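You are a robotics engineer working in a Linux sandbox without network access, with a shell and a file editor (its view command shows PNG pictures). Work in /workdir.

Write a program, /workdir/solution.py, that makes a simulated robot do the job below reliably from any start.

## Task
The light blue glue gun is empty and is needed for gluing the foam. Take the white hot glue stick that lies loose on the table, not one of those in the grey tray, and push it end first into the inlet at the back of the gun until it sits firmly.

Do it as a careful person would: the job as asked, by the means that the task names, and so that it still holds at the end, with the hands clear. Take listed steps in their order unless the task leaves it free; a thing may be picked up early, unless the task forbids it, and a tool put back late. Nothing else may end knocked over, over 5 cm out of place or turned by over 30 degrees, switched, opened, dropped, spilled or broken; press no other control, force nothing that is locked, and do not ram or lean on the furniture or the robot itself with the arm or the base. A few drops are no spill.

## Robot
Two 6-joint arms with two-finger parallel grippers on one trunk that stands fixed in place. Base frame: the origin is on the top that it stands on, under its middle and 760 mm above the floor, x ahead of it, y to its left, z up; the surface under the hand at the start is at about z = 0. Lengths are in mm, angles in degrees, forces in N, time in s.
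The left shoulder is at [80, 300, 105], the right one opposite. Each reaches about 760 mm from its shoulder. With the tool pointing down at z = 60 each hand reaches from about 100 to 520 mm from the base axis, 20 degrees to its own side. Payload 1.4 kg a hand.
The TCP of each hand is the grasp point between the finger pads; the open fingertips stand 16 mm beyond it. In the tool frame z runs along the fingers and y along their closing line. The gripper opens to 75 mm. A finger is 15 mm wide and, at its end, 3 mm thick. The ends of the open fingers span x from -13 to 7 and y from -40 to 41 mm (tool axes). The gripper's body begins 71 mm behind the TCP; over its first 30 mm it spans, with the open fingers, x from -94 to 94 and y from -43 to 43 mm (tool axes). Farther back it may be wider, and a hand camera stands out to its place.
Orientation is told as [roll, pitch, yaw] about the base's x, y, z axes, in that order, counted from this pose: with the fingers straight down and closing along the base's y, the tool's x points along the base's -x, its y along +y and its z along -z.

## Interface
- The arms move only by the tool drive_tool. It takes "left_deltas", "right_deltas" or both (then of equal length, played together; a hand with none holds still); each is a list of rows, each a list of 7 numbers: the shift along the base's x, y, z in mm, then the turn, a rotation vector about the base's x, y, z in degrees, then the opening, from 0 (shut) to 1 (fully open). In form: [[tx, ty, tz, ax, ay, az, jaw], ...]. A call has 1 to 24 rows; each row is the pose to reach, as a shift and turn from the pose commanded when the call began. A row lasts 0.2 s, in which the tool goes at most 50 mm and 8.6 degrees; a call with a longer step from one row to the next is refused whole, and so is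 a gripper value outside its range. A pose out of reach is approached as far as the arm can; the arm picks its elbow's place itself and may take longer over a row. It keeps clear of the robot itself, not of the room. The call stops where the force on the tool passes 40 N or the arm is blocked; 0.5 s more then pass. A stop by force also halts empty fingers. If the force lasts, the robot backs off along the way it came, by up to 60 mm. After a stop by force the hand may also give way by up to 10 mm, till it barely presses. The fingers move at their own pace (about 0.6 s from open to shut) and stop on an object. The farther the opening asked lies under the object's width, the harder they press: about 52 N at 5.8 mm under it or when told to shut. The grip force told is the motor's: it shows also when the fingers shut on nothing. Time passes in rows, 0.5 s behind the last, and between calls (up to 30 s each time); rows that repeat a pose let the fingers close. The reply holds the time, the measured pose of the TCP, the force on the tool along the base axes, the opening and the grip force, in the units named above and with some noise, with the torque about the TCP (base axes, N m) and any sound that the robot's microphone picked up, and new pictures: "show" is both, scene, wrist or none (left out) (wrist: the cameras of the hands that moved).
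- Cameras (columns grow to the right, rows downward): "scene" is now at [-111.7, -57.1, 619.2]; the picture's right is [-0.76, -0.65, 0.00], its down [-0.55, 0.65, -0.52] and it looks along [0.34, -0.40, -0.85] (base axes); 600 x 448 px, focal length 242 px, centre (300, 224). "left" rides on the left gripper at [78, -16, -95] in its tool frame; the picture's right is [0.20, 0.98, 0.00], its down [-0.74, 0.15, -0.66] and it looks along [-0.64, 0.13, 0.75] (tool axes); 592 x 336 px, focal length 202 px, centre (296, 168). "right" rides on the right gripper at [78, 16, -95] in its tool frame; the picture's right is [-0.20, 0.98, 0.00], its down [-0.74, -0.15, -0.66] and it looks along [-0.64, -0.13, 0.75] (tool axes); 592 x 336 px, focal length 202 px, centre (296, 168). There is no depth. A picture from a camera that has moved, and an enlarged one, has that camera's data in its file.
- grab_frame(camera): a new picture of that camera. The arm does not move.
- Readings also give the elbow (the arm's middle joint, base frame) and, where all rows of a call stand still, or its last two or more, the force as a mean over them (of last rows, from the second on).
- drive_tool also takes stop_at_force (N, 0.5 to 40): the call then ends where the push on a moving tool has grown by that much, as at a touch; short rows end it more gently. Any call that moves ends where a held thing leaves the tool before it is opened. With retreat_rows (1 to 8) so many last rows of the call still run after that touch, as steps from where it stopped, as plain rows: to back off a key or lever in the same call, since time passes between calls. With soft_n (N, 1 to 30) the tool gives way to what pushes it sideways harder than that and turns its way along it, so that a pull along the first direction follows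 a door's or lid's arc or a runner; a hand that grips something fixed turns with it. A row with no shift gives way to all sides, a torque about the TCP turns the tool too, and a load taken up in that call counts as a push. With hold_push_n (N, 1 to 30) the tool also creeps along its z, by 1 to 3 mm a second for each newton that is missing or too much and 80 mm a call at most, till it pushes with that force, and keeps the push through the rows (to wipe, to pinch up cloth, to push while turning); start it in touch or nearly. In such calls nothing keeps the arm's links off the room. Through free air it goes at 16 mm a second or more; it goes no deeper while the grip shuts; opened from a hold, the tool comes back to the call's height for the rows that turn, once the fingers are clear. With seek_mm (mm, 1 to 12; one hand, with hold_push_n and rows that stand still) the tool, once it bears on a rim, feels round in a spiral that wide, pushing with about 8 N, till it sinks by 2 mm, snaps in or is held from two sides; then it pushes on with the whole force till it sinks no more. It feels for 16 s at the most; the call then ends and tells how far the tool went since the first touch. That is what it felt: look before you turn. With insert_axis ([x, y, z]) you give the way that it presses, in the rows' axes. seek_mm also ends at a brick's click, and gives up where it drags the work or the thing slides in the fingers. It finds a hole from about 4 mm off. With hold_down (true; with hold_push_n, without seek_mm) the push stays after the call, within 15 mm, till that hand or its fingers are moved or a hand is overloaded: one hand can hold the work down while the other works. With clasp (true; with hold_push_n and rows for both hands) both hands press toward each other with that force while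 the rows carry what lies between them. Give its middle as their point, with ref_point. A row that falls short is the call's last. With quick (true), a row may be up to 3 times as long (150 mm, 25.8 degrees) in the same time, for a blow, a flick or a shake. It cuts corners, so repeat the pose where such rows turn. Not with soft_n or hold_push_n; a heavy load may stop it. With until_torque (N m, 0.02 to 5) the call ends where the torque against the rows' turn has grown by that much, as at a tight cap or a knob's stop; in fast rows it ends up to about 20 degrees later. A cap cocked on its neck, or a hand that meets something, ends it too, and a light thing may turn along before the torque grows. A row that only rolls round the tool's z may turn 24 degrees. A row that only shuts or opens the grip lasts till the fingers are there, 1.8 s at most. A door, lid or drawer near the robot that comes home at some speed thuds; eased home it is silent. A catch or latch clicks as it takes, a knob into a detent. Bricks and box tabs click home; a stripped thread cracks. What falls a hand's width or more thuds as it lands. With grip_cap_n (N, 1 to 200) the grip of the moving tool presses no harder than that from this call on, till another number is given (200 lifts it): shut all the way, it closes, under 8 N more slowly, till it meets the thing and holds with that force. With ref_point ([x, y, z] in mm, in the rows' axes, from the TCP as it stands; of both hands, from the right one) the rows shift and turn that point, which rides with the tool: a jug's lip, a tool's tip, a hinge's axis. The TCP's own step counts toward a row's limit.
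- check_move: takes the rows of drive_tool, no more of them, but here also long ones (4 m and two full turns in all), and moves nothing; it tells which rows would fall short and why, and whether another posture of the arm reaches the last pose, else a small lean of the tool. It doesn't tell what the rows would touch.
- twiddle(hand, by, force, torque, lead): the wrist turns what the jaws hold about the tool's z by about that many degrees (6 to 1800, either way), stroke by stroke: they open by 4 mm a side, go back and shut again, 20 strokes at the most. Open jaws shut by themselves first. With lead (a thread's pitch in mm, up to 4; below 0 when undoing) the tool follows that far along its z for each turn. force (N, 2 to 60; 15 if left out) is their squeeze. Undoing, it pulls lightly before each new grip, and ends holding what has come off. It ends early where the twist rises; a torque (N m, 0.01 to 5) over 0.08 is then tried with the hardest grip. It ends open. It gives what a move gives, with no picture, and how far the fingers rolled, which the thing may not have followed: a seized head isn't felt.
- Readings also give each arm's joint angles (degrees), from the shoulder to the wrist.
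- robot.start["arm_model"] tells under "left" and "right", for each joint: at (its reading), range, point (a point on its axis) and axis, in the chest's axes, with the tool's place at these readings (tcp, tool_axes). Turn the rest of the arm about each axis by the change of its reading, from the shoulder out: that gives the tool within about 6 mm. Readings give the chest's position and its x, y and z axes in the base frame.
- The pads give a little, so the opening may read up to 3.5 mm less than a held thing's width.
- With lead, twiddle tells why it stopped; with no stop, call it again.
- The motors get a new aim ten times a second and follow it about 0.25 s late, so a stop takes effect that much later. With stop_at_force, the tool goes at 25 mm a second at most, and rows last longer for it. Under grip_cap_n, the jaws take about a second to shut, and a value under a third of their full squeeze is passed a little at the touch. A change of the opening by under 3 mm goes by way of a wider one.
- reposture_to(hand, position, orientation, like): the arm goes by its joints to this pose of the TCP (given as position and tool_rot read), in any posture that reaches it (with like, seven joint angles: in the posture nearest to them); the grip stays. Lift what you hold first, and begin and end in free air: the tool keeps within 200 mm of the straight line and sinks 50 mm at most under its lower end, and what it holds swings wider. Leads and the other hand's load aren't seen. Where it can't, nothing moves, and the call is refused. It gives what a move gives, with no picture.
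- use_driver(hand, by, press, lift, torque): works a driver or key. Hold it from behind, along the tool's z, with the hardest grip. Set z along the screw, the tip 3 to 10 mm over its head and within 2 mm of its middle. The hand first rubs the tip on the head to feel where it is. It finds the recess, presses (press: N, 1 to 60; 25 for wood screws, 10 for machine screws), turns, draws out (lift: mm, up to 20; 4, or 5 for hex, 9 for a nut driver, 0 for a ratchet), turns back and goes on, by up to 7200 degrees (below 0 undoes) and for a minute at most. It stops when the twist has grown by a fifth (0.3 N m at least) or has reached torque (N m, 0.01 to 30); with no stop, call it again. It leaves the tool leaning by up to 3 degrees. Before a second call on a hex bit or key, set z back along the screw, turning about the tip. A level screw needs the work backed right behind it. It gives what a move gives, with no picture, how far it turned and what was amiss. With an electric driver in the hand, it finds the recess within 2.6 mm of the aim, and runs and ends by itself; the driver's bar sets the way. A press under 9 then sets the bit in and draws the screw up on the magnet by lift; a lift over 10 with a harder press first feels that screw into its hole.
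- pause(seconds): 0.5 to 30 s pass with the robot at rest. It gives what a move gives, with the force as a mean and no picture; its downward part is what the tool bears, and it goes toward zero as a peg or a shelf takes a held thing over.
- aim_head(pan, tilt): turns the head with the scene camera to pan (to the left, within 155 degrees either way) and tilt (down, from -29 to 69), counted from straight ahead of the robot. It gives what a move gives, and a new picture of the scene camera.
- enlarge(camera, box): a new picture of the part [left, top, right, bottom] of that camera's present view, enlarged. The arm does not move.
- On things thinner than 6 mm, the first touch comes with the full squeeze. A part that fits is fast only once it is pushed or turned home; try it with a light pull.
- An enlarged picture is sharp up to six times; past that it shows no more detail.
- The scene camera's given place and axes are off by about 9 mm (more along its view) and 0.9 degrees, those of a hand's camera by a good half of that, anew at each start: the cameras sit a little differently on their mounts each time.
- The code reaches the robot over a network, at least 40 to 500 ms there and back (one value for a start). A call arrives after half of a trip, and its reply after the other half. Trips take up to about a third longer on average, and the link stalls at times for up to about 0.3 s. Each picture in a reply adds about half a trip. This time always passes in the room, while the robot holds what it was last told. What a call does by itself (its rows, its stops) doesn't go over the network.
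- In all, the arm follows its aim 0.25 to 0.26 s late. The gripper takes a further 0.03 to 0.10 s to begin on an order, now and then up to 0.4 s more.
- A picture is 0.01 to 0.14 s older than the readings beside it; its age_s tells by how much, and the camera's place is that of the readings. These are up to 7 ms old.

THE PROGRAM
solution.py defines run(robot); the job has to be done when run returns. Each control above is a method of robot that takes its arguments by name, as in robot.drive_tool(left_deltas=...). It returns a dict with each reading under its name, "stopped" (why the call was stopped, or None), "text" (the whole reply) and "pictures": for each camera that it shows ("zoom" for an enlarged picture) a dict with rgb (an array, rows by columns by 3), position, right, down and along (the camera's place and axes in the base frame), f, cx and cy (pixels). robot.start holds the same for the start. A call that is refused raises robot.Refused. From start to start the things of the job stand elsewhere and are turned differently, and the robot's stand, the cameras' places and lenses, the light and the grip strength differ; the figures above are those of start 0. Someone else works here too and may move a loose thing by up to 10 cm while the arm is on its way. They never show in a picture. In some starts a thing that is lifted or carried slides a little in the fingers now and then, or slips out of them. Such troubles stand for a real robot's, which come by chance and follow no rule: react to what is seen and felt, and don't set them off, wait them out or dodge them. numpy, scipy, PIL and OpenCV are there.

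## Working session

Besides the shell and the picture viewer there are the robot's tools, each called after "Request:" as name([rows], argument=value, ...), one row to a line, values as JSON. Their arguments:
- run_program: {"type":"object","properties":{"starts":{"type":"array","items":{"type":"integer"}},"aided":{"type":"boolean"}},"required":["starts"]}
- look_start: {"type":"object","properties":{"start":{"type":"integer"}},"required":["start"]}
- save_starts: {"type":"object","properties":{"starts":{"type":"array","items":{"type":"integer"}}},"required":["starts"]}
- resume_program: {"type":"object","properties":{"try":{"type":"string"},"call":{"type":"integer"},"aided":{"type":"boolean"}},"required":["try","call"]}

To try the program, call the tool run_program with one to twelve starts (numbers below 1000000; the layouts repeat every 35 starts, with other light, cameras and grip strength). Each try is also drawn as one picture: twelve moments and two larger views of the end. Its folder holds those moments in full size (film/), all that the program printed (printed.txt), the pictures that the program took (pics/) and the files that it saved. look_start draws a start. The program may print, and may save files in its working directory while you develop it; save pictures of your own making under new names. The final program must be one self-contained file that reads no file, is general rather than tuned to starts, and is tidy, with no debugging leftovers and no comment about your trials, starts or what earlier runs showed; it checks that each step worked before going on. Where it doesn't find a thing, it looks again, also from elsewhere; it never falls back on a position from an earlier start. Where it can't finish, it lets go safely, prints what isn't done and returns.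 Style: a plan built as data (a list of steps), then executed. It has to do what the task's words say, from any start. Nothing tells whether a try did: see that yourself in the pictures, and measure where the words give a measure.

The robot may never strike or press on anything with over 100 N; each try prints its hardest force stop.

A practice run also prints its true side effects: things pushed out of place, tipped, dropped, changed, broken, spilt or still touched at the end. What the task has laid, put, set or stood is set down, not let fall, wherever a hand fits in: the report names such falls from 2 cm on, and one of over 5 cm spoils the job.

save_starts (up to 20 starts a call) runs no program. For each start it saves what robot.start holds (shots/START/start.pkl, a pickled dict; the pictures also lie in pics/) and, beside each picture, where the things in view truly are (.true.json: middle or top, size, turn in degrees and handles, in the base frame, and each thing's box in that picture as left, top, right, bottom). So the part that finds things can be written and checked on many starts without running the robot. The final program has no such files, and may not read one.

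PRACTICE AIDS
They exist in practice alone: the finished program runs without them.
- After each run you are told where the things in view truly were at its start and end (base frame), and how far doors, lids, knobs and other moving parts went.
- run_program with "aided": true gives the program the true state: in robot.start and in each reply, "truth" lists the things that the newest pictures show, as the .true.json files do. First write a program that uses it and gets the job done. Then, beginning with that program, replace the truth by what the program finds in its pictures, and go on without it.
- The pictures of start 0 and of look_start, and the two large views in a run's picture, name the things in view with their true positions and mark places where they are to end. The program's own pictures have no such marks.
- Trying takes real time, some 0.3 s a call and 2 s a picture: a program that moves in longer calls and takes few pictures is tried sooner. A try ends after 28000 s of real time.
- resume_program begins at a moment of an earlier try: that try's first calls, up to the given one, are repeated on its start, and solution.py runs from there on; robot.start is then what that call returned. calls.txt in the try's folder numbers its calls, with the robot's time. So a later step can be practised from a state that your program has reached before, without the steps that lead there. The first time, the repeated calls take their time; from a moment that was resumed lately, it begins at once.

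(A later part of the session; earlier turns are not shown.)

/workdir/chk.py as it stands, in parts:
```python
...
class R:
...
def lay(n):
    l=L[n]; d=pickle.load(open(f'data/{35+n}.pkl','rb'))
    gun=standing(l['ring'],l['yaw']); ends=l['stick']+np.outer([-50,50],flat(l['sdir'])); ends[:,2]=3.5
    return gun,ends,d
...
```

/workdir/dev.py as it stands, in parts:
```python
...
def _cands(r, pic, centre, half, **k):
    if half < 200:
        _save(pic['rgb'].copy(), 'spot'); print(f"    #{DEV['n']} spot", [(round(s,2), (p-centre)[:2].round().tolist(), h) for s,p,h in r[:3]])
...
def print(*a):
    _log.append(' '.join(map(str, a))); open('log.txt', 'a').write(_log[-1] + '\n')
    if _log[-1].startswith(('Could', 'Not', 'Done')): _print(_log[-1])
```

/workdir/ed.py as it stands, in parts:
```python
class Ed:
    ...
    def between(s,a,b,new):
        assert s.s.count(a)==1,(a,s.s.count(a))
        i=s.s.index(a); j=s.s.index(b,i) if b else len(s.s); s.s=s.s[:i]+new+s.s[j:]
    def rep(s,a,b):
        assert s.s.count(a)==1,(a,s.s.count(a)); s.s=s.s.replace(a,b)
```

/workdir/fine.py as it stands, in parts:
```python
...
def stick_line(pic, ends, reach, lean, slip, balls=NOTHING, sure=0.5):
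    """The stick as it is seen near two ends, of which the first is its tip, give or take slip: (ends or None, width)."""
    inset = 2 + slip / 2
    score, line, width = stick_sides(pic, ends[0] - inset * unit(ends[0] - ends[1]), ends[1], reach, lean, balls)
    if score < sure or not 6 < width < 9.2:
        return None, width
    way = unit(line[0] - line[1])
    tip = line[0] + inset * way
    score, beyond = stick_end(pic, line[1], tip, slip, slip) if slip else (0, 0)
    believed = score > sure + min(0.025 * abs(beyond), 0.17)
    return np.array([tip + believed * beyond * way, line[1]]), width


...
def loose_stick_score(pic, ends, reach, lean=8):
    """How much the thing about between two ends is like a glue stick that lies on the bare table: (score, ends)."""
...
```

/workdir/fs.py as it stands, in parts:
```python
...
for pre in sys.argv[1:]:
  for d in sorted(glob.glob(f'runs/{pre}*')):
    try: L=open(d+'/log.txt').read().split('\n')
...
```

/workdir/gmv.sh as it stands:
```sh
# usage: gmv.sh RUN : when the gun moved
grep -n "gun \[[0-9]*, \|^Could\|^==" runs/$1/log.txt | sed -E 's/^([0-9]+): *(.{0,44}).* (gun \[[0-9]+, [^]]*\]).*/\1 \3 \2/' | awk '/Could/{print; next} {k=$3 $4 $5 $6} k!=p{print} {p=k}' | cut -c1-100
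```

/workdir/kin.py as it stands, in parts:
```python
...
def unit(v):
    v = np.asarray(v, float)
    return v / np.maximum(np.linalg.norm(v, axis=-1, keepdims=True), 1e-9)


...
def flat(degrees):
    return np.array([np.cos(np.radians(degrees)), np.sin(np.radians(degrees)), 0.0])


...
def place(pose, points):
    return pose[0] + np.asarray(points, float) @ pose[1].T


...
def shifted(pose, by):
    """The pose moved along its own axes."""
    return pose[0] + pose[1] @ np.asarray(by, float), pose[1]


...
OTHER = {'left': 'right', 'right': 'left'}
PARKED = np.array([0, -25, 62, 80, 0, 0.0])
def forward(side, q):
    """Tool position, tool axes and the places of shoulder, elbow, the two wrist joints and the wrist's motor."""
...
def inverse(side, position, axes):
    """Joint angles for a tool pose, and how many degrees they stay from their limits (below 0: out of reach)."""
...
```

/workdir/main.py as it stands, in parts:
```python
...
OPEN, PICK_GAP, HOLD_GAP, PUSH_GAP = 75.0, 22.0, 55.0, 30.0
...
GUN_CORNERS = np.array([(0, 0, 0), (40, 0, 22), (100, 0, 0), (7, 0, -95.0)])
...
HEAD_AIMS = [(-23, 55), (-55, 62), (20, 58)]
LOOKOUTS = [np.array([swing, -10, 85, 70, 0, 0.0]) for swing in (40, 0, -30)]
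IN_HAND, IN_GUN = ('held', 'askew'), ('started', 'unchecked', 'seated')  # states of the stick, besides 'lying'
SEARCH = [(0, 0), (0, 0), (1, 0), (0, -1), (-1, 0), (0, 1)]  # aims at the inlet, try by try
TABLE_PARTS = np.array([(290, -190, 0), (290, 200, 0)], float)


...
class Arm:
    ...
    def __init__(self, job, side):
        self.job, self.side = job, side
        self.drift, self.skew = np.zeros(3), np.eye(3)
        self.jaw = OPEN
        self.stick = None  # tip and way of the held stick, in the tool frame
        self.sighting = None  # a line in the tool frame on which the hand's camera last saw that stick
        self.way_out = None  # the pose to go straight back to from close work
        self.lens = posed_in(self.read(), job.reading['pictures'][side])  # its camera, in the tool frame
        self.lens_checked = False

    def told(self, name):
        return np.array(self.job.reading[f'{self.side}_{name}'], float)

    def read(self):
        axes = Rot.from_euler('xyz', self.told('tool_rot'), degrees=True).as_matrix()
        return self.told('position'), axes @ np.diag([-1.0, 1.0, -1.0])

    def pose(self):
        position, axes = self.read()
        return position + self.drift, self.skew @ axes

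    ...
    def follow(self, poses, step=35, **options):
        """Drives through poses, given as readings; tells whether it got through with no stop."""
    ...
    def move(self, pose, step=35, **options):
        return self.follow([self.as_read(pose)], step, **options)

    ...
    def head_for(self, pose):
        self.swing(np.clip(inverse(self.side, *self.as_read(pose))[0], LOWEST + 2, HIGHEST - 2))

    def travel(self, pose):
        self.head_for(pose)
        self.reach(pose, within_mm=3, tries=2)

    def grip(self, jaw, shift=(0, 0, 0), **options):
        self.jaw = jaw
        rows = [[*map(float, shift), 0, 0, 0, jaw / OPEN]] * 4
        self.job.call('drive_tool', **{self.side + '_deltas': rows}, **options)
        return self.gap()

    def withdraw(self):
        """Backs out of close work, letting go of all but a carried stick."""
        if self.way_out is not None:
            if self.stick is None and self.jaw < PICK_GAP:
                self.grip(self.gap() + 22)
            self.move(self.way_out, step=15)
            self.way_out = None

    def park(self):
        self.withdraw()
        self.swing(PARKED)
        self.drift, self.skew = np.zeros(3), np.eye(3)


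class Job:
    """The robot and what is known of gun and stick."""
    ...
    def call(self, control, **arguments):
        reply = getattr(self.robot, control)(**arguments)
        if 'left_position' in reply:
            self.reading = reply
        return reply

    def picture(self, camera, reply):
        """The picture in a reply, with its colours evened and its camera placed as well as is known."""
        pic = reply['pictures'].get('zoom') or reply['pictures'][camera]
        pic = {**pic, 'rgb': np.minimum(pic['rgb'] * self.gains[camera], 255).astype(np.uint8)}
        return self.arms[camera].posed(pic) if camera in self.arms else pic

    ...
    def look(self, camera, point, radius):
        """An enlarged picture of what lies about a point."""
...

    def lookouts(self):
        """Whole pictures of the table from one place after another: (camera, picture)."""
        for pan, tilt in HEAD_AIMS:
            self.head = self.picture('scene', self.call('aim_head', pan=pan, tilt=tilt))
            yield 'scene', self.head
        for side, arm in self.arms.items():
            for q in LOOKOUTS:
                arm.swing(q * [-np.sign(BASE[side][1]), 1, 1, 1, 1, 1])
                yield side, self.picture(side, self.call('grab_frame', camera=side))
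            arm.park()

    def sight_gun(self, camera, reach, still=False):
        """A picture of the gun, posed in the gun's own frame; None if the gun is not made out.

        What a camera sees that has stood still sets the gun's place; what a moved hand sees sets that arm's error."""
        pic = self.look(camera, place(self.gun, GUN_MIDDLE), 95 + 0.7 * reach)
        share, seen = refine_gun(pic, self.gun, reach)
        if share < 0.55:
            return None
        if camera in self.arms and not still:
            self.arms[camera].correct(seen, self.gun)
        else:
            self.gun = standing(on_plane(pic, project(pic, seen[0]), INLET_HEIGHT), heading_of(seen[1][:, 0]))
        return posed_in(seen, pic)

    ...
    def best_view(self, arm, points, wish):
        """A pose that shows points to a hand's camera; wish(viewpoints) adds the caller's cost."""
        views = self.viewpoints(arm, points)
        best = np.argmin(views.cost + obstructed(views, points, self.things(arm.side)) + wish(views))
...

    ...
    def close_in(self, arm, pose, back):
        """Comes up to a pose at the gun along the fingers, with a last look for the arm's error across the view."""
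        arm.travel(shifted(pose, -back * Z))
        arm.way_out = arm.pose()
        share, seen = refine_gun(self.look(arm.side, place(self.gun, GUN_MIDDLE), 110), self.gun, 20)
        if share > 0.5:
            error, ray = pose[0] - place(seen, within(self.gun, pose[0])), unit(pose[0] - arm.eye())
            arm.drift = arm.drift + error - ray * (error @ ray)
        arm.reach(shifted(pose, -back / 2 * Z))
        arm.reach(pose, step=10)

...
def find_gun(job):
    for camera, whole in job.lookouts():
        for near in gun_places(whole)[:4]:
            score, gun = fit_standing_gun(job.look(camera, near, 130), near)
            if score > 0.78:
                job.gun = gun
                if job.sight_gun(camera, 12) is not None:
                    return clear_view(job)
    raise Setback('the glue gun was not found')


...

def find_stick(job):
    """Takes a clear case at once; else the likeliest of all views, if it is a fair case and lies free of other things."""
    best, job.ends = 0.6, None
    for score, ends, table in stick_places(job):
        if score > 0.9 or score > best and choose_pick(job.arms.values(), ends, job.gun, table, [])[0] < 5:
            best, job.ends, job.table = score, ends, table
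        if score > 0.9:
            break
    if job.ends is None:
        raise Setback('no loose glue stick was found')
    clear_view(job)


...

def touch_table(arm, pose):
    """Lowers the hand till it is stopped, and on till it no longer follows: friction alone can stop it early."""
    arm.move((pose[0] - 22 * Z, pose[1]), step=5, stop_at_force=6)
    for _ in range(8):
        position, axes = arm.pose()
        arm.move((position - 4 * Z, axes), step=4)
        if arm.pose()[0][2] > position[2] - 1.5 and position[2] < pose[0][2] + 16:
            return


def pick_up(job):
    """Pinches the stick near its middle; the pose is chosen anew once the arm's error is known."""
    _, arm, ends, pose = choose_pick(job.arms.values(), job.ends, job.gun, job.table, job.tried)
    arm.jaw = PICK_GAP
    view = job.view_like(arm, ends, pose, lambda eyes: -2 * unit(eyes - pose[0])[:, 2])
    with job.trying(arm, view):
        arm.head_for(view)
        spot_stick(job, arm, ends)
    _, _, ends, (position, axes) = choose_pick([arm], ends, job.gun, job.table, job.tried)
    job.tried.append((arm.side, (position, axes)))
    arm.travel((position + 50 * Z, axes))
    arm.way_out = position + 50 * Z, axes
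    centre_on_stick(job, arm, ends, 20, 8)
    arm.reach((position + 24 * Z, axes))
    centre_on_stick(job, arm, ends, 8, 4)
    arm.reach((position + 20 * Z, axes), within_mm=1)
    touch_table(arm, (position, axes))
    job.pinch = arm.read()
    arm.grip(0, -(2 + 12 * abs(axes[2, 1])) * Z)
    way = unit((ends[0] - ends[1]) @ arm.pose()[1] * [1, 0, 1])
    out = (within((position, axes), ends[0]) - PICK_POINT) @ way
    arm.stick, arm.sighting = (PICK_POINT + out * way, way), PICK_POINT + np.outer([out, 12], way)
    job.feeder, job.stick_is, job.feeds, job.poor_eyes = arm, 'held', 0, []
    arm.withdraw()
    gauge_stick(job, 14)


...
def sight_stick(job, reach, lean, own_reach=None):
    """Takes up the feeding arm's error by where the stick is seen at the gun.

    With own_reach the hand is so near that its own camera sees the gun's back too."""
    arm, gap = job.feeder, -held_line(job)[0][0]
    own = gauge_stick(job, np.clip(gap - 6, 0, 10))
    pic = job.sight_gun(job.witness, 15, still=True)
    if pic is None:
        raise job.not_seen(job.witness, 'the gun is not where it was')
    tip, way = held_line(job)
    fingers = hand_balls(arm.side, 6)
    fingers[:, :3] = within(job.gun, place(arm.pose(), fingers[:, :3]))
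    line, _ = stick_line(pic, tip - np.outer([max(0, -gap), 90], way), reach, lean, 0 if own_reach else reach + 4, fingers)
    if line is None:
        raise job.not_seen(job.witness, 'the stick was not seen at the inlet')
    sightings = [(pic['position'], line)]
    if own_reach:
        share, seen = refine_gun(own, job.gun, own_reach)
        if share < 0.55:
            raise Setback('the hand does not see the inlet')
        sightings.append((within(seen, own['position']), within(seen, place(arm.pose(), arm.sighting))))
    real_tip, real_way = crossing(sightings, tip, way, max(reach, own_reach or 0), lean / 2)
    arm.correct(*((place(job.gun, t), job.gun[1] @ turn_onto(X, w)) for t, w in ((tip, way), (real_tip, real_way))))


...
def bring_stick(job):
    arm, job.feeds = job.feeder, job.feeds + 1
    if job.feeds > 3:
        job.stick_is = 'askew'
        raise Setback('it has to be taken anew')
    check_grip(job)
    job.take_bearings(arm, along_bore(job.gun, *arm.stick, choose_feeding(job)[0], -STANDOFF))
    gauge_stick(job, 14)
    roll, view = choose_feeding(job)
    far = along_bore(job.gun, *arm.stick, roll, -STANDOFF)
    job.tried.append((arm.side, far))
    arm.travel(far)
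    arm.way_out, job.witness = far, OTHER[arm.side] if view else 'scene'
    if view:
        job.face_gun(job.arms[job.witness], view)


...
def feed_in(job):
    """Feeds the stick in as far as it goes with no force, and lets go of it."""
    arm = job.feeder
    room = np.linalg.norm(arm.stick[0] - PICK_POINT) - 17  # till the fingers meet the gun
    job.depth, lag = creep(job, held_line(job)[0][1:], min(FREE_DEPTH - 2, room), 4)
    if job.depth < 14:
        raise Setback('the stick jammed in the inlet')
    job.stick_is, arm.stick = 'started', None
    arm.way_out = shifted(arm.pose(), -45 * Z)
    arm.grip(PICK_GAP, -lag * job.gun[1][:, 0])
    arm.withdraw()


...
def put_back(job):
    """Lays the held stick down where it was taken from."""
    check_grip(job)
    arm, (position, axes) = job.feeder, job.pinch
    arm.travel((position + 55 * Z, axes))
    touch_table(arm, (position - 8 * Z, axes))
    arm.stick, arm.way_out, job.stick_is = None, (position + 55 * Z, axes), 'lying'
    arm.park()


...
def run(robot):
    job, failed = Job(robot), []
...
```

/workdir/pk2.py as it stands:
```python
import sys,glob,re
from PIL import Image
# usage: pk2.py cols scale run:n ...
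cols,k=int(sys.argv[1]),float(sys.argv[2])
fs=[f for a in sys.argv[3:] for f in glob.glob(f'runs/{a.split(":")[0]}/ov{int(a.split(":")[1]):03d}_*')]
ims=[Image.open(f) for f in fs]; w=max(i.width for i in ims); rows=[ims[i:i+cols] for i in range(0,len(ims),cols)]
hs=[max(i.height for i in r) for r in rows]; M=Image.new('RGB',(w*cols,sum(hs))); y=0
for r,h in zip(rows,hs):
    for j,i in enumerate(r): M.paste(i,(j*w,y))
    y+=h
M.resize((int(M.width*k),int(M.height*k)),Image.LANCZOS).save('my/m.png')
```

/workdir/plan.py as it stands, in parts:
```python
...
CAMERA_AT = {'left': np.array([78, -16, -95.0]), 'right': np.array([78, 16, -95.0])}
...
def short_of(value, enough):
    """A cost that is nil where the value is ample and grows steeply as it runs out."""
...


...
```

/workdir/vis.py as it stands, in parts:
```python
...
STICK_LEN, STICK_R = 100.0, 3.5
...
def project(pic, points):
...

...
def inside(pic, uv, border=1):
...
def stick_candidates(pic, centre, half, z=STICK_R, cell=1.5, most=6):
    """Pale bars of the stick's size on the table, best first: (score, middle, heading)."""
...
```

View /workdir/my/m.png

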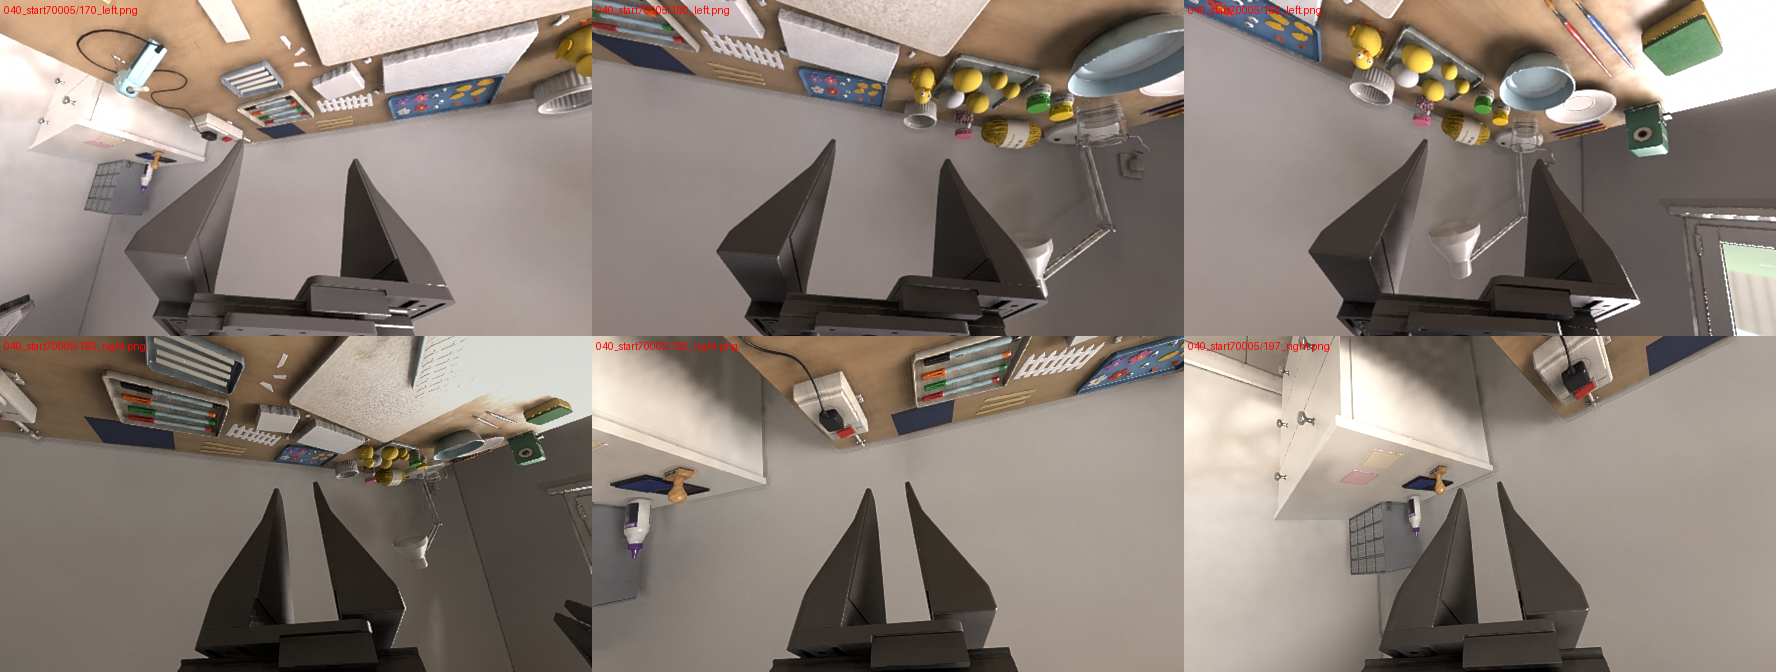

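```bash
cd /workdir && cat > ns.py <<'E'
import sys,glob,re,subprocess
# usage: ns.py pattern RUNS.. : montage of the last overlay before each such setback
pat=sys.argv[1]; picks=[]
for pre in sys.argv[2:]:
  for d in sorted(glob.glob(f'runs/{pre}*')):
    try: L=open(d+'/log.txt').read().split('\n')
    except Exception: continue
    last=None; view=''; ing=''
    for l in L:
        m=re.match(r'\s*#(\d+) (.*)',l)
        if m: last=m
        if l.strip().startswith('view'): view=l.strip()
        if 'in-gun' in l: ing=re.sub(r'\s+',' ',l[l.index('in-gun'):])[:30]
        if l.startswith('Could') and pat in l:
            picks.append(f'{d[5:]}:{last[1]}'); print(picks[-1],last[2][:50],view,ing)
subprocess.run(['python3','pk2.py','3','0.8',*picks[:12]])
E
python3 ns.py "not seen at the inlet" 040_start70009 036_start102 036_start103 036_start97 037_start137 040_start158
```

```text
040_start70009:13 sides 0.48 off [3.9 2. ] w 6.1 len 74 view -20.0 [('hand', -68, 0.27)] in-gun [-33.5 -0.4 1.1] D -33.
040_start70009:92 sides 0.51 off [7.1 5.9] w 5.2 len 74 view 0.0 [('hand', -79, 0.58)] in-gun [-41.3 -2.5 1.7] D -42.
040_start70009:106 sides 0.56 off [0.7 1.3] w 5.9 len 74 view 0.0 [('hand', -68, 0.27)] in-gun [-33.7 -0.4 -0.3] D -34
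040_start70009:148 sides 0.92 off [0.6 0.5] w 6.0 len 88 view 0.0 [('hand', -61, 0.14)] in-gun [ 1.3 0. -0.8] D 0.5
040_start70009:155 sides 0.78 off [0.3 0.2] w 5.3 len 74 view 0.0 [('hand', -73, 0.44)] in-gun [-34.5 -0.5 -0.9] D -35
036_start102:14 sides 0.49 off [1.6 0.6] w 8.0 len 74 view 10.0 [('hand', 67, 0.68)] in-gun [-27.5 4. 3. ] D -28.4
036_start103:18 sides 0.73 off [2.8 1.6] w 5.5 len 74 view -40.0 [('hand', -32, -0.27)] in-gun [-37.6 -0.8 -4.3] D -38
036_start97:15 sides 0.47 off [1.9 2.3] w 7.2 len 88 view -40.0 [('head', -31, 0.17)] in-gun [-32.9 2.9 -2.1] D -33.
037_start137:13 sides 0.40 off [1.6 2.6] w 7.4 len 74 view 10.0 [('hand', 66, 0.66)] 
040_start158:144 sides 0.67 off [18.4  2.5] w 5.5 len 74 view -50.0 [('hand', -50, 0.83)] in-gun [-39.2 -6.1 -10.4] D -4
```

View /workdir/my/m.png

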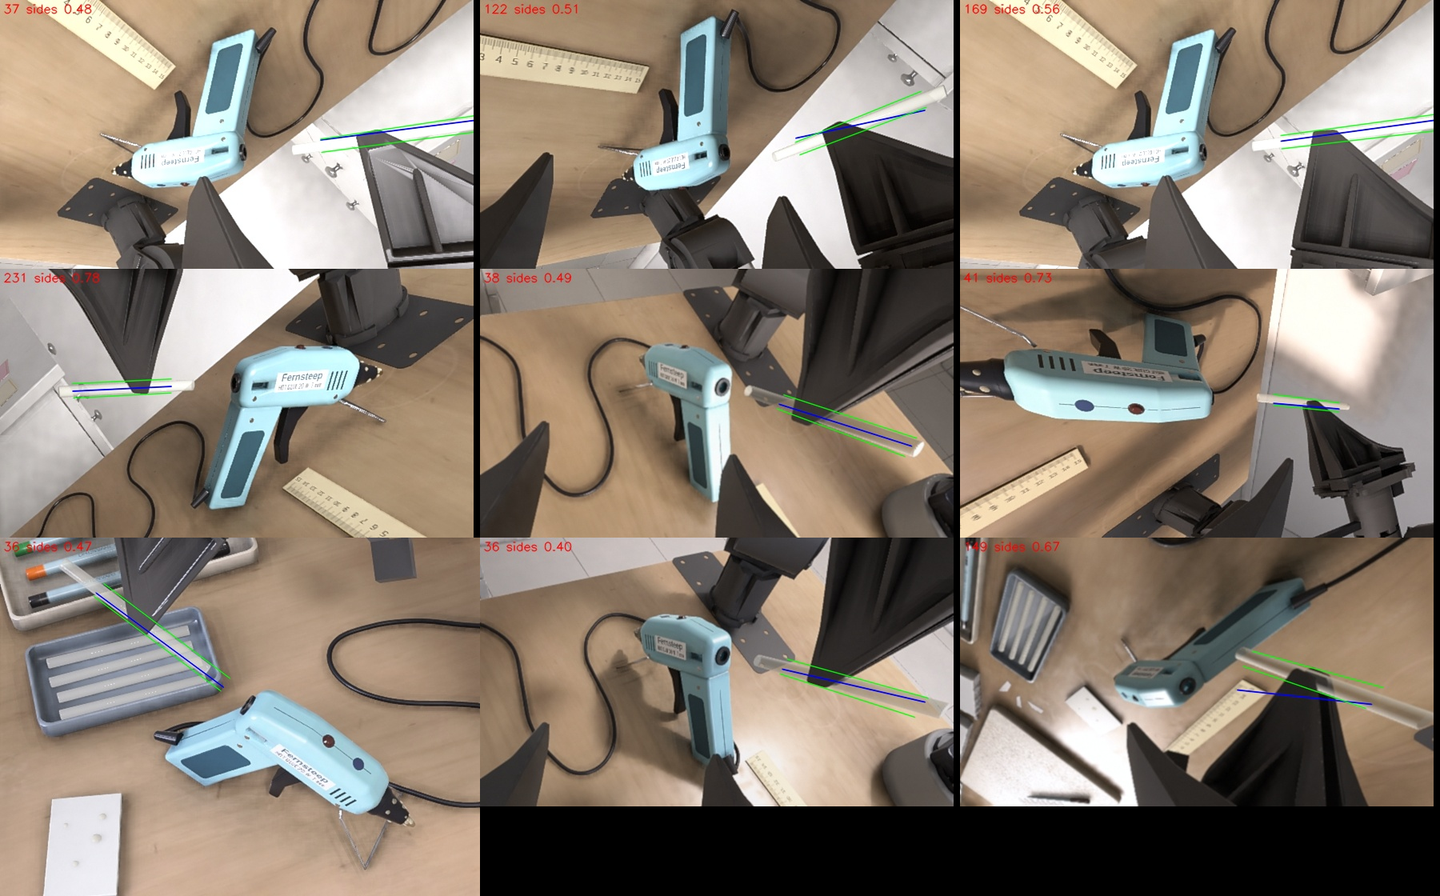

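```bash
cd /workdir && cat > /tmp/e4.py <<'E'
import sys; sys.path.insert(0,'/workdir')
from ed import Ed
with Ed('fine.py') as e:
    e.rep("if score < sure or not 6 < width < 9.2:","if score < sure or not 5 < width < 9.2:")
    e.rep("believed = score > sure + min(","believed = score > max(sure, 0.5) + min(")
with Ed('main.py') as e:
    e.rep("""LOOKOUTS = [np.array([swing, -10, 85, 70, 0, 0.0]) for swing in (40, 0, -30)]
""","")
    e.rep("""TABLE_PARTS = np.array([(290, -190, 0), (290, 200, 0)], float)
""","""TABLE_HALVES = np.array([(290, -190, 0), (290, 200, 0.0)])  # searched by the head
TABLE_PATCHES = np.array([(180, -120, 0), (420, -300, 0), (240, -340, 0), (400, -60, 0), (220, 120, 0.0)])  # by the hands
""")
    e.rep("self.way_out = None  # the pose to go straight back to from close work","self.way_out = None  # the readings to go straight back to from close work")
    e.rep("            self.move(self.way_out, step=15)\n","            self.follow([self.way_out], step=15)\n")
    e.between("    def lookouts(self):","    def sight_gun(",'''    def lookouts(self):
        """Whole pictures of the table from one place after another: (camera, picture, middles and size of parts to search)."""
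        for pan, tilt in HEAD_AIMS:
            self.head = self.picture('scene', self.call('aim_head', pan=pan, tilt=tilt))
            yield 'scene', self.head, TABLE_HALVES[inside(self.head, project(self.head, TABLE_HALVES))], 300
        about_gun = [] if self.gun is None else [self.gun[0] * [1, 1, 0] + k * X for k in (50, -50)]
        for patch in [*about_gun, *TABLE_PATCHES]:
            arm = self.arms['left' if patch[1] > -100 else 'right']
            with suppress(Setback):
                self.arms[OTHER[arm.side]].park()
                arm.head_for(self.best_view(arm, patch + 90 * np.array([X, Y, -X, -Y]), lambda views:
                                            3 * short_of(views.position[:, 2], 260) - 3 * unit(views.eyes - patch)[:, 2]))
                yield arm.side, self.picture(arm.side, self.call('grab_frame', camera=arm.side)), [patch], 170

''')
    e.rep("    for camera, whole in job.lookouts():\n        for near in gun_places","    for camera, whole, _, _ in job.lookouts():\n        for near in gun_places")
    e.between("    for camera, whole in job.lookouts():\n        for part in sorted","def find_stick(",'''    for camera, whole, parts, radius in job.lookouts():
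        if camera in job.arms and inside(whole, project(whole, place(job.gun, GUN_CORNERS))).all():
            job.sight_gun(camera, 55)
        for part in parts:
            table = job.look(camera, part, radius)
            for _, middle, heading in stick_candidates(table, part, radius + 30):
                ends = middle + np.outer([-0.5, 0.5], STICK_LEN * flat(heading))
                yield *loose_stick_score(job.look(camera, middle, 90), ends, 10), table


''')
    e.rep("""        arm.travel(shifted(pose, -back * Z))
        arm.way_out = arm.pose()
""","""        arm.travel(shifted(pose, -back * Z))
        arm.way_out = arm.read()
""")
    e.between("def touch_table(","def pick_up(",'''def touch_table(arm, pose):
    """Lowers the hand till it is stopped, and on till it presses or no longer follows: friction can stop it early."""
    arm.move((pose[0] - 22 * Z, pose[1]), step=5, stop_at_force=6)
    resting = arm.told('wrist_force')[2]
    for _ in range(8):
        position, axes = arm.pose()
        arm.move((position - 4 * Z, axes), step=4)
        pressed, sunk = arm.told('wrist_force')[2] - resting, position[2] - arm.pose()[0][2]
        if pressed > 20 or position[2] < pose[0][2] + 16 and (pressed > 10 or sunk < 1.5):
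            return


''')
    e.rep("    arm.way_out = position + 50 * Z, axes\n","    arm.way_out = arm.read()\n")
    e.rep("    job.pinch = arm.read()\n","    job.pinch = arm.read()\n    arm.way_out = job.pinch[0] + 50 * Z, job.pinch[1]\n")
    e.rep("    arm.way_out, job.witness = far, OTHER","    arm.way_out, job.witness = arm.read(), OTHER")
    e.rep("    arm.way_out = shifted(arm.pose(), -45 * Z)\n    arm.grip(PICK_GAP","    arm.way_out = shifted(arm.read(), -45 * Z)\n    arm.grip(PICK_GAP")
    e.rep("    arm.way_out = shifted(arm.pose(), -45 * Z)\n    job.stick_is","    arm.way_out = shifted(arm.read(), -45 * Z)\n    job.stick_is")
    e.rep("""    arm.travel((position + 55 * Z, axes))
    touch_table(arm, (position - 8 * Z, axes))
    arm.stick, arm.way_out, job.stick_is = None, (position + 55 * Z, axes), 'lying'
""","""    arm.travel((position + 55 * Z, axes))
    arm.way_out = arm.read()
    touch_table(arm, (position - 8 * Z, axes))
    arm.stick, job.stick_is = None, 'lying'
""")
    e.rep("""    line, _ = stick_line(pic, tip - np.outer([max(0, -gap), 90], way), reach, lean, 0 if own_reach else reach + 4, fingers)
""","""    ends = tip - np.outer([max(0, -gap), 90], way)
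    line, _ = stick_line(pic, ends, reach, lean, 0 if own_reach else reach + 4, fingers, sure=0.38)
""")
with Ed('dev.py') as e:
    e.rep("    if half < 200:","    if half < 210:")
E
python3 /tmp/e4.py; sh b.sh trouble2.py; cat > /tmp/lk.py <<'E'
import sys; sys.path.insert(0,'/workdir')
from chk import *
for n in (5,18,9,13):
    gun,ends,d=lay(n); job=Job(R(n)); job.head=d['scene']; job.gun=gun if n!=13 else None
    for s in job.arms:
        p,a,_=forward(s,PARKED); job.reading={**job.reading,s+'_position':p,s+'_tool_rot':Rot.from_matrix(a@np.diag([-1,1,-1.])).as_euler('xyz',degrees=True)}
    for patch in [gun[0]*[1,1,0]+k*X for k in (50,-50)]+list(TABLE_PATCHES)*(n==13):
        arm=job.arms['left' if patch[1]>-100 else 'right']
        v=job.best_view(arm, patch + 90 * np.array([X, Y, -X, -Y]), lambda views:3 * short_of(views.position[:, 2], 260) - 3 * unit(views.eyes - patch)[:, 2])
        print(n,patch,arm.side,'tcp',v[0],'eye',place(v,CAMERA_AT[arm.side])-patch,inverse(arm.side,*v)[0].round())
E
python3 /tmp/lk.py
```

```text
5 [ 348.4 -270.9    0. ] right tcp [ 315.4 -293.6  250.4] eye [-64.8  23.5 361. ] [-25. -26. 109.  70.  26.  84.]
5 [ 248.4 -270.9    0. ] right tcp [ 276.1 -289.   221. ] eye [ 34.2  37.4 331.7] [-16. -33. 113.  78.   9. 104.]
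18 [ 333.5 -208.8    0. ] right tcp [ 300.5 -231.5  250.4] eye [-64.8  23.5 361. ] [ -4. -34. 113.  67.  16. 103.]
18 [ 233.5 -208.8    0. ] right tcp [ 252.9 -225.4  205.9] eye [ 23.1  18.1 324.8] [ -7. -34. 118.  79.  20. 104.]
9 [ 274.1 -194.2    0. ] right tcp [ 299.3 -217.6  227.4] eye [ 16.4  27.8 340. ] [  1. -22. 105.  77.  13. 101.]
9 [ 174.1 -194.2    0. ] right tcp [ 216.9 -173.9  172.1] eye [-20.6  37.8 277.2] [ 13. -21. 115.  76.  21.  48.]
13 [ 317.4 -213.7    0. ] right tcp [ 284.4 -236.5  250.4] eye [-64.8  23.5 361. ] [ -7. -37. 114.  69.  17. 100.]
13 [ 217.4 -213.7    0. ] right tcp [ 219.7 -195.9  224. ] eye [ 23.9 -52.8 323.5] [ 58. -40. 115.  80. -13. -99.]
13 [ 180. -120.    0.] right tcp [ 179.2 -130.6  234.9] eye [-76.1  -8.2 333.3] [ 28. -28. 107.  80.  21.  60.]
13 [ 420. -300.    0.] right tcp [ 387.  -322.7  250.4] eye [-64.8  23.5 361. ] [-24. -10.  98.  64.  26.  85.]
13 [ 240. -340.    0.] right tcp [ 267.7 -358.1  221. ] eye [ 34.2  37.4 331.7] [-41. -26. 109.  81.  18.  80.]
13 [400. -60.   0.] left tcp [405.8 -37.7 241.2] eye [-60.6  28.3 345.7] [-31.  33.  46.  75. -26. -72.]
13 [220. 120.   0.] left tcp [225.8 142.3 241.2] eye [-60.6  28.3 345.7] [-12. -20. 104.  80. -33. -52.]
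```

Request:
run_program(starts=[70005,70009,158,70002,70020,70028], aided=true)

```text
start 70005: the program ran to its end; ended at 468 s after 285 calls; force stops 0; side effects: glue stick was not pressed home; picture: runs/041_start70005/film.png
truly, at the start (base frame, mm): hot glue stick middle [493.0, -282.0, 4.0], turned 125.0 degrees; glue gun inlet top [299.0, -304.0, 70.0], turned 114.0 degrees; glue gun middle [299.0, -286.0, 55.0], turned -89.0 degrees; glue gun trigger middle [301.0, -294.0, 31.0], turned to -0.0 degrees (shut 0.0, open 24.0); bamboo board middle [361.0, 234.0, 8.0], turned -97.0 degrees; glue gun cord middle [349.0, -362.0, 7.0]; card fence middle [300.0, 250.0, 16.0], turned -126.0 degrees; wire stand middle [304.0, -349.0, 11.0], turned to -0.0 degrees (shut 0.0, open 125.0); felt pen middle [301.0, 187.0, 21.0], turned -37.0 degrees; pen cap middle [540.0, -217.0, 10.0], turned 179.0 degrees; foam crumb middle [545.0, 348.0, 3.0], turned -25.0 degrees; hot glue stick middle [430.0, -135.0, 7.0], turned -5.0 degrees; hot glue stick middle [446.0, -137.0, 7.0], turned -4.0 degrees; glue stick tray middle [455.0, -135.0, 8.0], turned -94.0 degrees; hot glue stick middle [462.0, -135.0, 7.0], turned -3.0 degrees; hot glue stick middle [478.0, -137.0, 7.0], turned -5.0 degrees
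truly, at the end (base frame, mm): hot glue stick middle [69.0, -169.0, 4.0], turned 174.0 degrees; glue gun inlet top [299.0, -304.0, 70.0], turned 114.0 degrees; glue gun middle [299.0, -286.0, 55.0], turned -89.0 degrees; glue gun trigger middle [301.0, -294.0, 31.0], turned to -0.0 degrees (shut 0.0, open 24.0); card fence middle [300.0, 250.0, 16.0], turned -126.0 degrees; felt pen middle [301.0, 187.0, 21.0], turned -37.0 degrees; wire stand middle [303.0, -349.0, 11.0], turned to -0.0 degrees (shut 0.0, open 125.0); bamboo board middle [361.0, 234.0, 8.0], turned -97.0 degrees
truly, parts that move: glue gun trigger turns from 0 (shut) to 24 (open) degrees: -0 at the start, -0 to -0 on the way, -0 at the end; wire stand turns from 0 (shut) to 125 (open) degrees: -0 at the start, -0 to -0 on the way, -0 at the end
Could not (TROUBLE) drop at [ 296. -243.  127.] put its tip into the inlet
Could not put its tip into the inlet: the stick is not in the fingers.
Could not check the stick in the gun: the stick is not in the gun.
Could not pick the stick up: the right arm found no free way.
Could not pick the stick up: the right hand fell short.
Could not pick the stick up: the right hand fell short.
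Could not pick the stick up: the right arm found no free way.
Could not pick the stick up: the right arm found no free way.
Could not pick the stick up: the right hand fell short.
Could not pick the stick up: the right hand fell short.
Could not pick the stick up: the right arm found no free way.
Could not pick the stick up: the right hand fell short.
Could not pick the stick up: the right hand fell short.
Could not pick the stick up: the right hand fell short.
Could not pick the stick up: the right arm found no free way.
Not done: the stick is not in the gun.

start 70009: the program ran to its end; ended at 330 s after 211 calls; force stops 0; side effects: none; picture: runs/041_start70009/film.png
truly, at the start (base frame, mm): hot glue stick middle [200.0, -384.0, 4.0], turned -80.0 degrees; glue gun inlet top [191.0, -193.0, 69.0], turned 26.0 degrees; bamboo board middle [361.0, 284.0, 8.0], turned -97.0 degrees; card fence middle [300.0, 300.0, 16.0], turned -126.0 degrees; felt pen middle [301.0, 237.0, 21.0], turned -37.0 degrees; long foam slab middle [565.0, 270.0, 11.0], turned -96.0 degrees; foam crumb middle [508.0, 152.0, 3.0], turned -75.0 degrees; pen cap middle [254.0, 174.0, 22.0], turned -37.0 degrees; small foam block middle [538.0, 85.0, 11.0], turned -81.0 degrees; card offcut middle [438.0, 45.0, 0.0], turned -70.0 degrees; foam egg middle [552.0, 515.0, 27.0], turned -160.0 degrees; card offcut middle [410.0, 36.0, 0.0], turned 0.0 degrees; foam wing middle [660.0, 346.0, 5.0], turned -110.0 degrees; foam wing middle [667.0, 311.0, 5.0], turned 75.0 degrees; card offcut middle [466.0, 36.0, 0.0], turned 70.0 degrees; foam flower middle [673.0, 235.0, 5.0], turned -90.0 degrees
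truly, at the end (base frame, mm): hot glue stick middle [227.0, -194.0, 97.0], turned -84.0 degrees; glue gun inlet top [185.0, -193.0, 69.0], turned 25.0 degrees; glue gun middle [204.0, -194.0, 53.0], turned 178.0 degrees; card fence middle [300.0, 300.0, 16.0], turned -126.0 degrees; felt pen middle [301.0, 237.0, 21.0], turned -37.0 degrees; pen cap middle [254.0, 174.0, 22.0], turned -37.0 degrees; glue gun trigger middle [196.0, -193.0, 29.0], turned to -0.0 degrees (shut 0.0, open 24.0); bamboo board middle [361.0, 284.0, 8.0], turned -97.0 degrees; glue gun cord middle [352.0, -331.0, 6.0]; wire stand middle [141.0, -191.0, 9.0], turned to -0.0 degrees (shut 0.0, open 125.0)
truly, parts that move: wire stand turns from 0 (shut) to 125 (open) degrees: -0 at the start, -0 to -0 on the way, -0 at the end; glue gun trigger turns from 0 (shut) to 24 (open) degrees: -0 at the start, -0 to -0 on the way, -0 at the end; socket switch turns from -11 (shut) to 11 (open) degrees: -11 at the start, -11 to -11 on the way, -11 at the end
Could not (TROUBLE) slide -3.7 mm -3.0 deg put its tip into the inlet
Could not (TROUBLE) slide -1.7 mm -1.7 deg put its tip into the inlet
Could not (TROUBLE) slide 0.6 mm 5.6 deg feed it in
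Could not check that it sits firmly: it is not seen at its full depth.
Could not take hold of gun and stick: the right hand fell short.
Done: the stick sits firmly in the gun.

start 158: the program ran to its end; ended at 173 s after 122 calls; force stops 0; side effects: none; picture: runs/041_start158/film.png
truly, at the start (base frame, mm): glue gun inlet top [298.0, -179.0, 69.0], turned -89.0 degrees; bamboo board middle [361.0, 284.0, 8.0], turned -97.0 degrees; card fence middle [300.0, 300.0, 16.0], turned -126.0 degrees; glue gun cord middle [346.0, -351.0, 6.0]; felt pen middle [301.0, 237.0, 21.0], turned -37.0 degrees; glue gun middle [290.0, -196.0, 53.0], turned 64.0 degrees; glue gun trigger middle [293.0, -188.0, 29.0], turned to -0.0 degrees (shut 0.0, open 24.0); long foam slab middle [565.0, 270.0, 11.0], turned -96.0 degrees; glue gun plug middle [558.0, -370.0, 45.0], turned -90.0 degrees; foam crumb middle [545.0, 398.0, 3.0], turned -25.0 degrees; foam crumb middle [508.0, 152.0, 3.0], turned -75.0 degrees; pen cap middle [254.0, 174.0, 22.0], turned -37.0 degrees; pen cap middle [540.0, -167.0, 10.0], turned 179.0 degrees; pen cap middle [570.0, -171.0, 10.0], turned 180.0 degrees; hot glue stick middle [430.0, -85.0, 7.0], turned -5.0 degrees; hot glue stick middle [446.0, -87.0, 7.0], turned -4.0 degrees
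truly, at the end (base frame, mm): hot glue stick middle [277.0, -213.0, 98.0], turned 142.0 degrees; glue gun inlet top [297.0, -177.0, 69.0], turned -91.0 degrees; glue gun middle [288.0, -194.0, 53.0], turned 62.0 degrees; card fence middle [300.0, 300.0, 16.0], turned -126.0 degrees; felt pen middle [301.0, 237.0, 21.0], turned -37.0 degrees; glue gun trigger middle [292.0, -187.0, 29.0], turned to -0.0 degrees (shut 0.0, open 24.0); pen cap middle [254.0, 174.0, 22.0], turned -37.0 degrees; bamboo board middle [361.0, 284.0, 8.0], turned -97.0 degrees; glue gun cord middle [346.0, -351.0, 6.0]; wire stand middle [318.0, -138.0, 9.0], turned to -0.0 degrees (shut 0.0, open 125.0)
truly, parts that move: glue gun trigger turns from 0 (shut) to 24 (open) degrees: -0 at the start, -0 to -0 on the way, -0 at the end; wire stand turns from 0 (shut) to 125 (open) degrees: -0 at the start, -0 to -0 on the way, -0 at the end; socket switch turns from -11 (shut) to 11 (open) degrees: -11 at the start, -11 to -11 on the way, -11 at the end
Could not (TROUBLE) slide -6.9 mm 1.4 deg put its tip into the inlet
Could not (TROUBLE) slide -6.8 mm -3.9 deg put its tip into the inlet
Could not (TROUBLE) slide 7.0 mm -3.8 deg put its tip into the inlet
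Done: the stick sits firmly in the gun.

start 70002: the program ran to its end; ended at 209 s after 180 calls; force stops 0; side effects: none; picture: runs/041_start70002/film.png
truly, at the start (base frame, mm): hot glue stick middle [439.0, -281.0, 4.0], turned -95.0 degrees; glue gun inlet top [268.0, -179.0, 71.0], turned 75.0 degrees; glue gun plug middle [508.0, -320.0, 45.0], turned -90.0 degrees; glue gun cord middle [327.0, -259.0, 7.0]; bamboo board middle [311.0, 334.0, 8.0], turned -97.0 degrees; long foam slab middle [515.0, 320.0, 11.0], turned -96.0 degrees; foam crumb middle [458.0, 202.0, 3.0], turned -75.0 degrees; felt pen middle [251.0, 287.0, 21.0], turned -37.0 degrees; glue gun middle [280.0, -165.0, 55.0], turned -126.0 degrees; card fence middle [250.0, 350.0, 16.0], turned -126.0 degrees; socket switch middle [587.0, -320.0, 38.0], turned to -11.0 degrees (shut -11.0, open 11.0); foam crumb middle [495.0, 448.0, 3.0], turned -25.0 degrees; small foam block middle [488.0, 135.0, 11.0], turned -81.0 degrees; pen cap middle [490.0, -117.0, 10.0], turned 179.0 degrees; pen cap middle [204.0, 224.0, 22.0], turned -37.0 degrees; card offcut middle [388.0, 95.0, 0.0], turned -70.0 degrees
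truly, at the end (base frame, mm): hot glue stick middle [293.0, -148.0, 98.0], turned 137.0 degrees; glue gun inlet top [269.0, -183.0, 71.0], turned 83.0 degrees; glue gun middle [279.0, -168.0, 55.0], turned -126.0 degrees; glue gun trigger middle [274.0, -175.0, 31.0], turned to -0.0 degrees (shut 0.0, open 24.0); wire stand middle [242.0, -221.0, 12.0], turned to -0.0 degrees (shut 0.0, open 125.0); felt pen middle [251.0, 287.0, 21.0], turned -37.0 degrees; glue gun cord middle [325.0, -258.0, 7.0]; card fence middle [250.0, 350.0, 16.0], turned -126.0 degrees; pen cap middle [204.0, 224.0, 22.0], turned -37.0 degrees; bamboo board middle [311.0, 334.0, 8.0], turned -97.0 degrees; glue gun plug middle [508.0, -320.0, 45.0], turned -90.0 degrees
truly, parts that move: socket switch turns from -11 (shut) to 11 (open) degrees: -11 at the start, -11 to -11 on the way, -11 at the end; glue gun trigger turns from 0 (shut) to 24 (open) degrees: -0 at the start, -0 to -0 on the way, -0 at the end; wire stand turns from 0 (shut) to 125 (open) degrees: -0 at the start, -0 to 0.1 on the way, -0 at the end
Could not (TROUBLE) slide -2.0 mm -0.7 deg put its tip into the inlet
Could not (TROUBLE) slide 6.8 mm -1.8 deg put its tip into the inlet
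Could not feed it in: the stick jammed in the inlet.
Could not (TROUBLE) slide -2.0 mm 6.3 deg bring the stick behind the inlet
Done: the stick sits firmly in the gun.

start 70020: the program ran to its end; ended at 264 s after 204 calls; force stops 0; side effects: none; picture: runs/041_start70020/film.png
truly, at the start (base frame, mm): hot glue stick middle [318.0, -358.0, 6.0], turned -164.0 degrees; glue gun inlet top [304.0, -167.0, 69.0], turned 28.0 degrees; glue gun cord middle [372.0, -278.0, 6.0]; bamboo board middle [361.0, 334.0, 8.0], turned -97.0 degrees; felt pen middle [301.0, 287.0, 21.0], turned -37.0 degrees; card fence middle [300.0, 350.0, 16.0], turned -126.0 degrees; glue gun middle [323.0, -167.0, 53.0], turned -179.0 degrees; glue gun plug middle [558.0, -320.0, 45.0], turned -90.0 degrees; foam crumb middle [508.0, 202.0, 3.0], turned -75.0 degrees; pen cap middle [254.0, 224.0, 22.0], turned -37.0 degrees; long foam slab middle [565.0, 320.0, 11.0], turned -96.0 degrees; wire stand middle [259.0, -167.0, 9.0], turned to -0.0 degrees (shut 0.0, open 125.0); card offcut middle [438.0, 95.0, 0.0], turned -70.0 degrees; small foam block middle [538.0, 135.0, 11.0], turned -81.0 degrees; card offcut middle [410.0, 86.0, 0.0], turned 0.0 degrees; socket switch middle [637.0, -320.0, 38.0], turned to -11.0 degrees (shut -11.0, open 11.0)
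truly, at the end (base frame, mm): hot glue stick middle [340.0, -162.0, 97.0], turned -117.0 degrees; glue gun inlet top [299.0, -164.0, 69.0], turned 28.0 degrees; glue gun middle [318.0, -163.0, 53.0], turned -179.0 degrees; felt pen middle [301.0, 287.0, 21.0], turned -37.0 degrees; pen cap middle [254.0, 224.0, 22.0], turned -37.0 degrees; glue gun trigger middle [310.0, -164.0, 29.0], turned to -0.0 degrees (shut 0.0, open 24.0); card fence middle [300.0, 350.0, 16.0], turned -126.0 degrees; glue gun cord middle [372.0, -278.0, 6.0]; wire stand middle [255.0, -164.0, 9.0], turned to -0.0 degrees (shut 0.0, open 125.0); bamboo board middle [361.0, 334.0, 8.0], turned -97.0 degrees
truly, parts that move: wire stand turns from 0 (shut) to 125 (open) degrees: -0 at the start, -0 to -0 on the way, -0 at the end; socket switch turns from -11 (shut) to 11 (open) degrees: -11 at the start, -11 to -11 on the way, -11 at the end; glue gun trigger turns from 0 (shut) to 24 (open) degrees: -0 at the start, -0 to -0 on the way, -0 at the end
Could not (TROUBLE) slide -5.0 mm -5.9 deg put its tip into the inlet
Could not (TROUBLE) slide -4.2 mm 3.0 deg put its tip into the inlet
Could not (TROUBLE) slide -6.8 mm -1.8 deg put its tip into the inlet
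Could not put its tip into the inlet: the stick is held too near an end.
Done: the stick sits firmly in the gun.

start 70028: the program ran to its end; ended at 2373 s after 1606 calls; force stops 0; side effects: glue stick was not pressed home; picture: runs/041_start70028/film.png
truly, at the start (base frame, mm): hot glue stick middle [479.0, -211.0, 4.0], turned -90.0 degrees; glue gun inlet top [288.0, -201.0, 69.0], turned 110.0 degrees; bamboo board middle [361.0, 284.0, 8.0], turned -97.0 degrees; glue gun cord middle [344.0, -285.0, 6.0]; card fence middle [300.0, 300.0, 16.0], turned -126.0 degrees; felt pen middle [301.0, 237.0, 21.0], turned -37.0 degrees; glue gun middle [290.0, -183.0, 53.0], turned -97.0 degrees; glue gun trigger middle [289.0, -190.0, 29.0], turned to -0.0 degrees (shut 0.0, open 24.0); glue gun plug middle [558.0, -370.0, 45.0], turned -90.0 degrees; long foam slab middle [565.0, 270.0, 11.0], turned -96.0 degrees; foam crumb middle [508.0, 152.0, 3.0], turned -75.0 degrees; pen cap middle [254.0, 174.0, 22.0], turned -37.0 degrees; pen cap middle [540.0, -167.0, 10.0], turned 179.0 degrees; pen cap middle [570.0, -171.0, 10.0], turned 180.0 degrees; hot glue stick middle [430.0, -85.0, 7.0], turned -5.0 degrees; hot glue stick middle [446.0, -87.0, 7.0], turned -4.0 degrees
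truly, at the end (base frame, mm): hot glue stick middle [318.0, -31.0, 8.0], turned 4.0 degrees; glue gun inlet top [282.0, -201.0, 69.0], turned 110.0 degrees; glue gun middle [285.0, -183.0, 53.0], turned -97.0 degrees; glue gun trigger middle [284.0, -191.0, 29.0], turned to -0.0 degrees (shut 0.0, open 24.0); wire stand middle [276.0, -245.0, 9.0], turned to -0.0 degrees (shut 0.0, open 125.0); card fence middle [300.0, 300.0, 16.0], turned -126.0 degrees; felt pen middle [301.0, 237.0, 21.0], turned -37.0 degrees; glue gun cord middle [343.0, -285.0, 6.0]; pen cap middle [254.0, 174.0, 22.0], turned -37.0 degrees; bamboo board middle [361.0, 284.0, 8.0], turned -97.0 degrees
truly, parts that move: glue gun trigger turns from 0 (shut) to 24 (open) degrees: -0 at the start, -0 to -0 on the way, -0 at the end; wire stand turns from 0 (shut) to 125 (open) degrees: -0 at the start, -0 to -0 on the way, -0 at the end; socket switch turns from -11 (shut) to 11 (open) degrees: -11 at the start, -11 to -11 on the way, -11 at the end
Could not (TROUBLE) slide 5.3 mm 3.0 deg bring the stick behind the inlet
Could not (TROUBLE) slide 3.4 mm -0.6 deg put its tip into the inlet
Could not (TROUBLE) slide 6.5 mm -6.5 deg put its tip into the inlet
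Could not take hold of gun and stick: the stick is not in the fingers.
Could not check the stick in the gun: it is not seen at its full depth.
Could not take hold of gun and stick: the stick is not in the fingers.
Could not check the stick in the gun: it is not seen at its full depth.
Could not take hold of gun and stick: the stick is not in the fingers.
Could not check the stick in the gun: the stick is not in the gun.
Could not pick the stick up: the stick is not where it was.
Could not pick the stick up: the stick is not where it was.
Could not pick the stick up: the stick is not where it was.
Could not pick the stick up: the stick is not where it was.
Could not pick the stick up: the stick is not where it was.
Could not pick the stick up: the stick is not where it was.
Could not pick the stick up: the stick is not where it was.
Could not pick the stick up: the stick is not where it was.
Could not pick the stick up: the stick is not in the fingers.
Could not pick the stick up: the stick is not where it was.
Could not pick the stick up: the stick is not where it was.
Could not pick the stick up: the stick is not where it was.
Not done: the stick is not in the gun.
```

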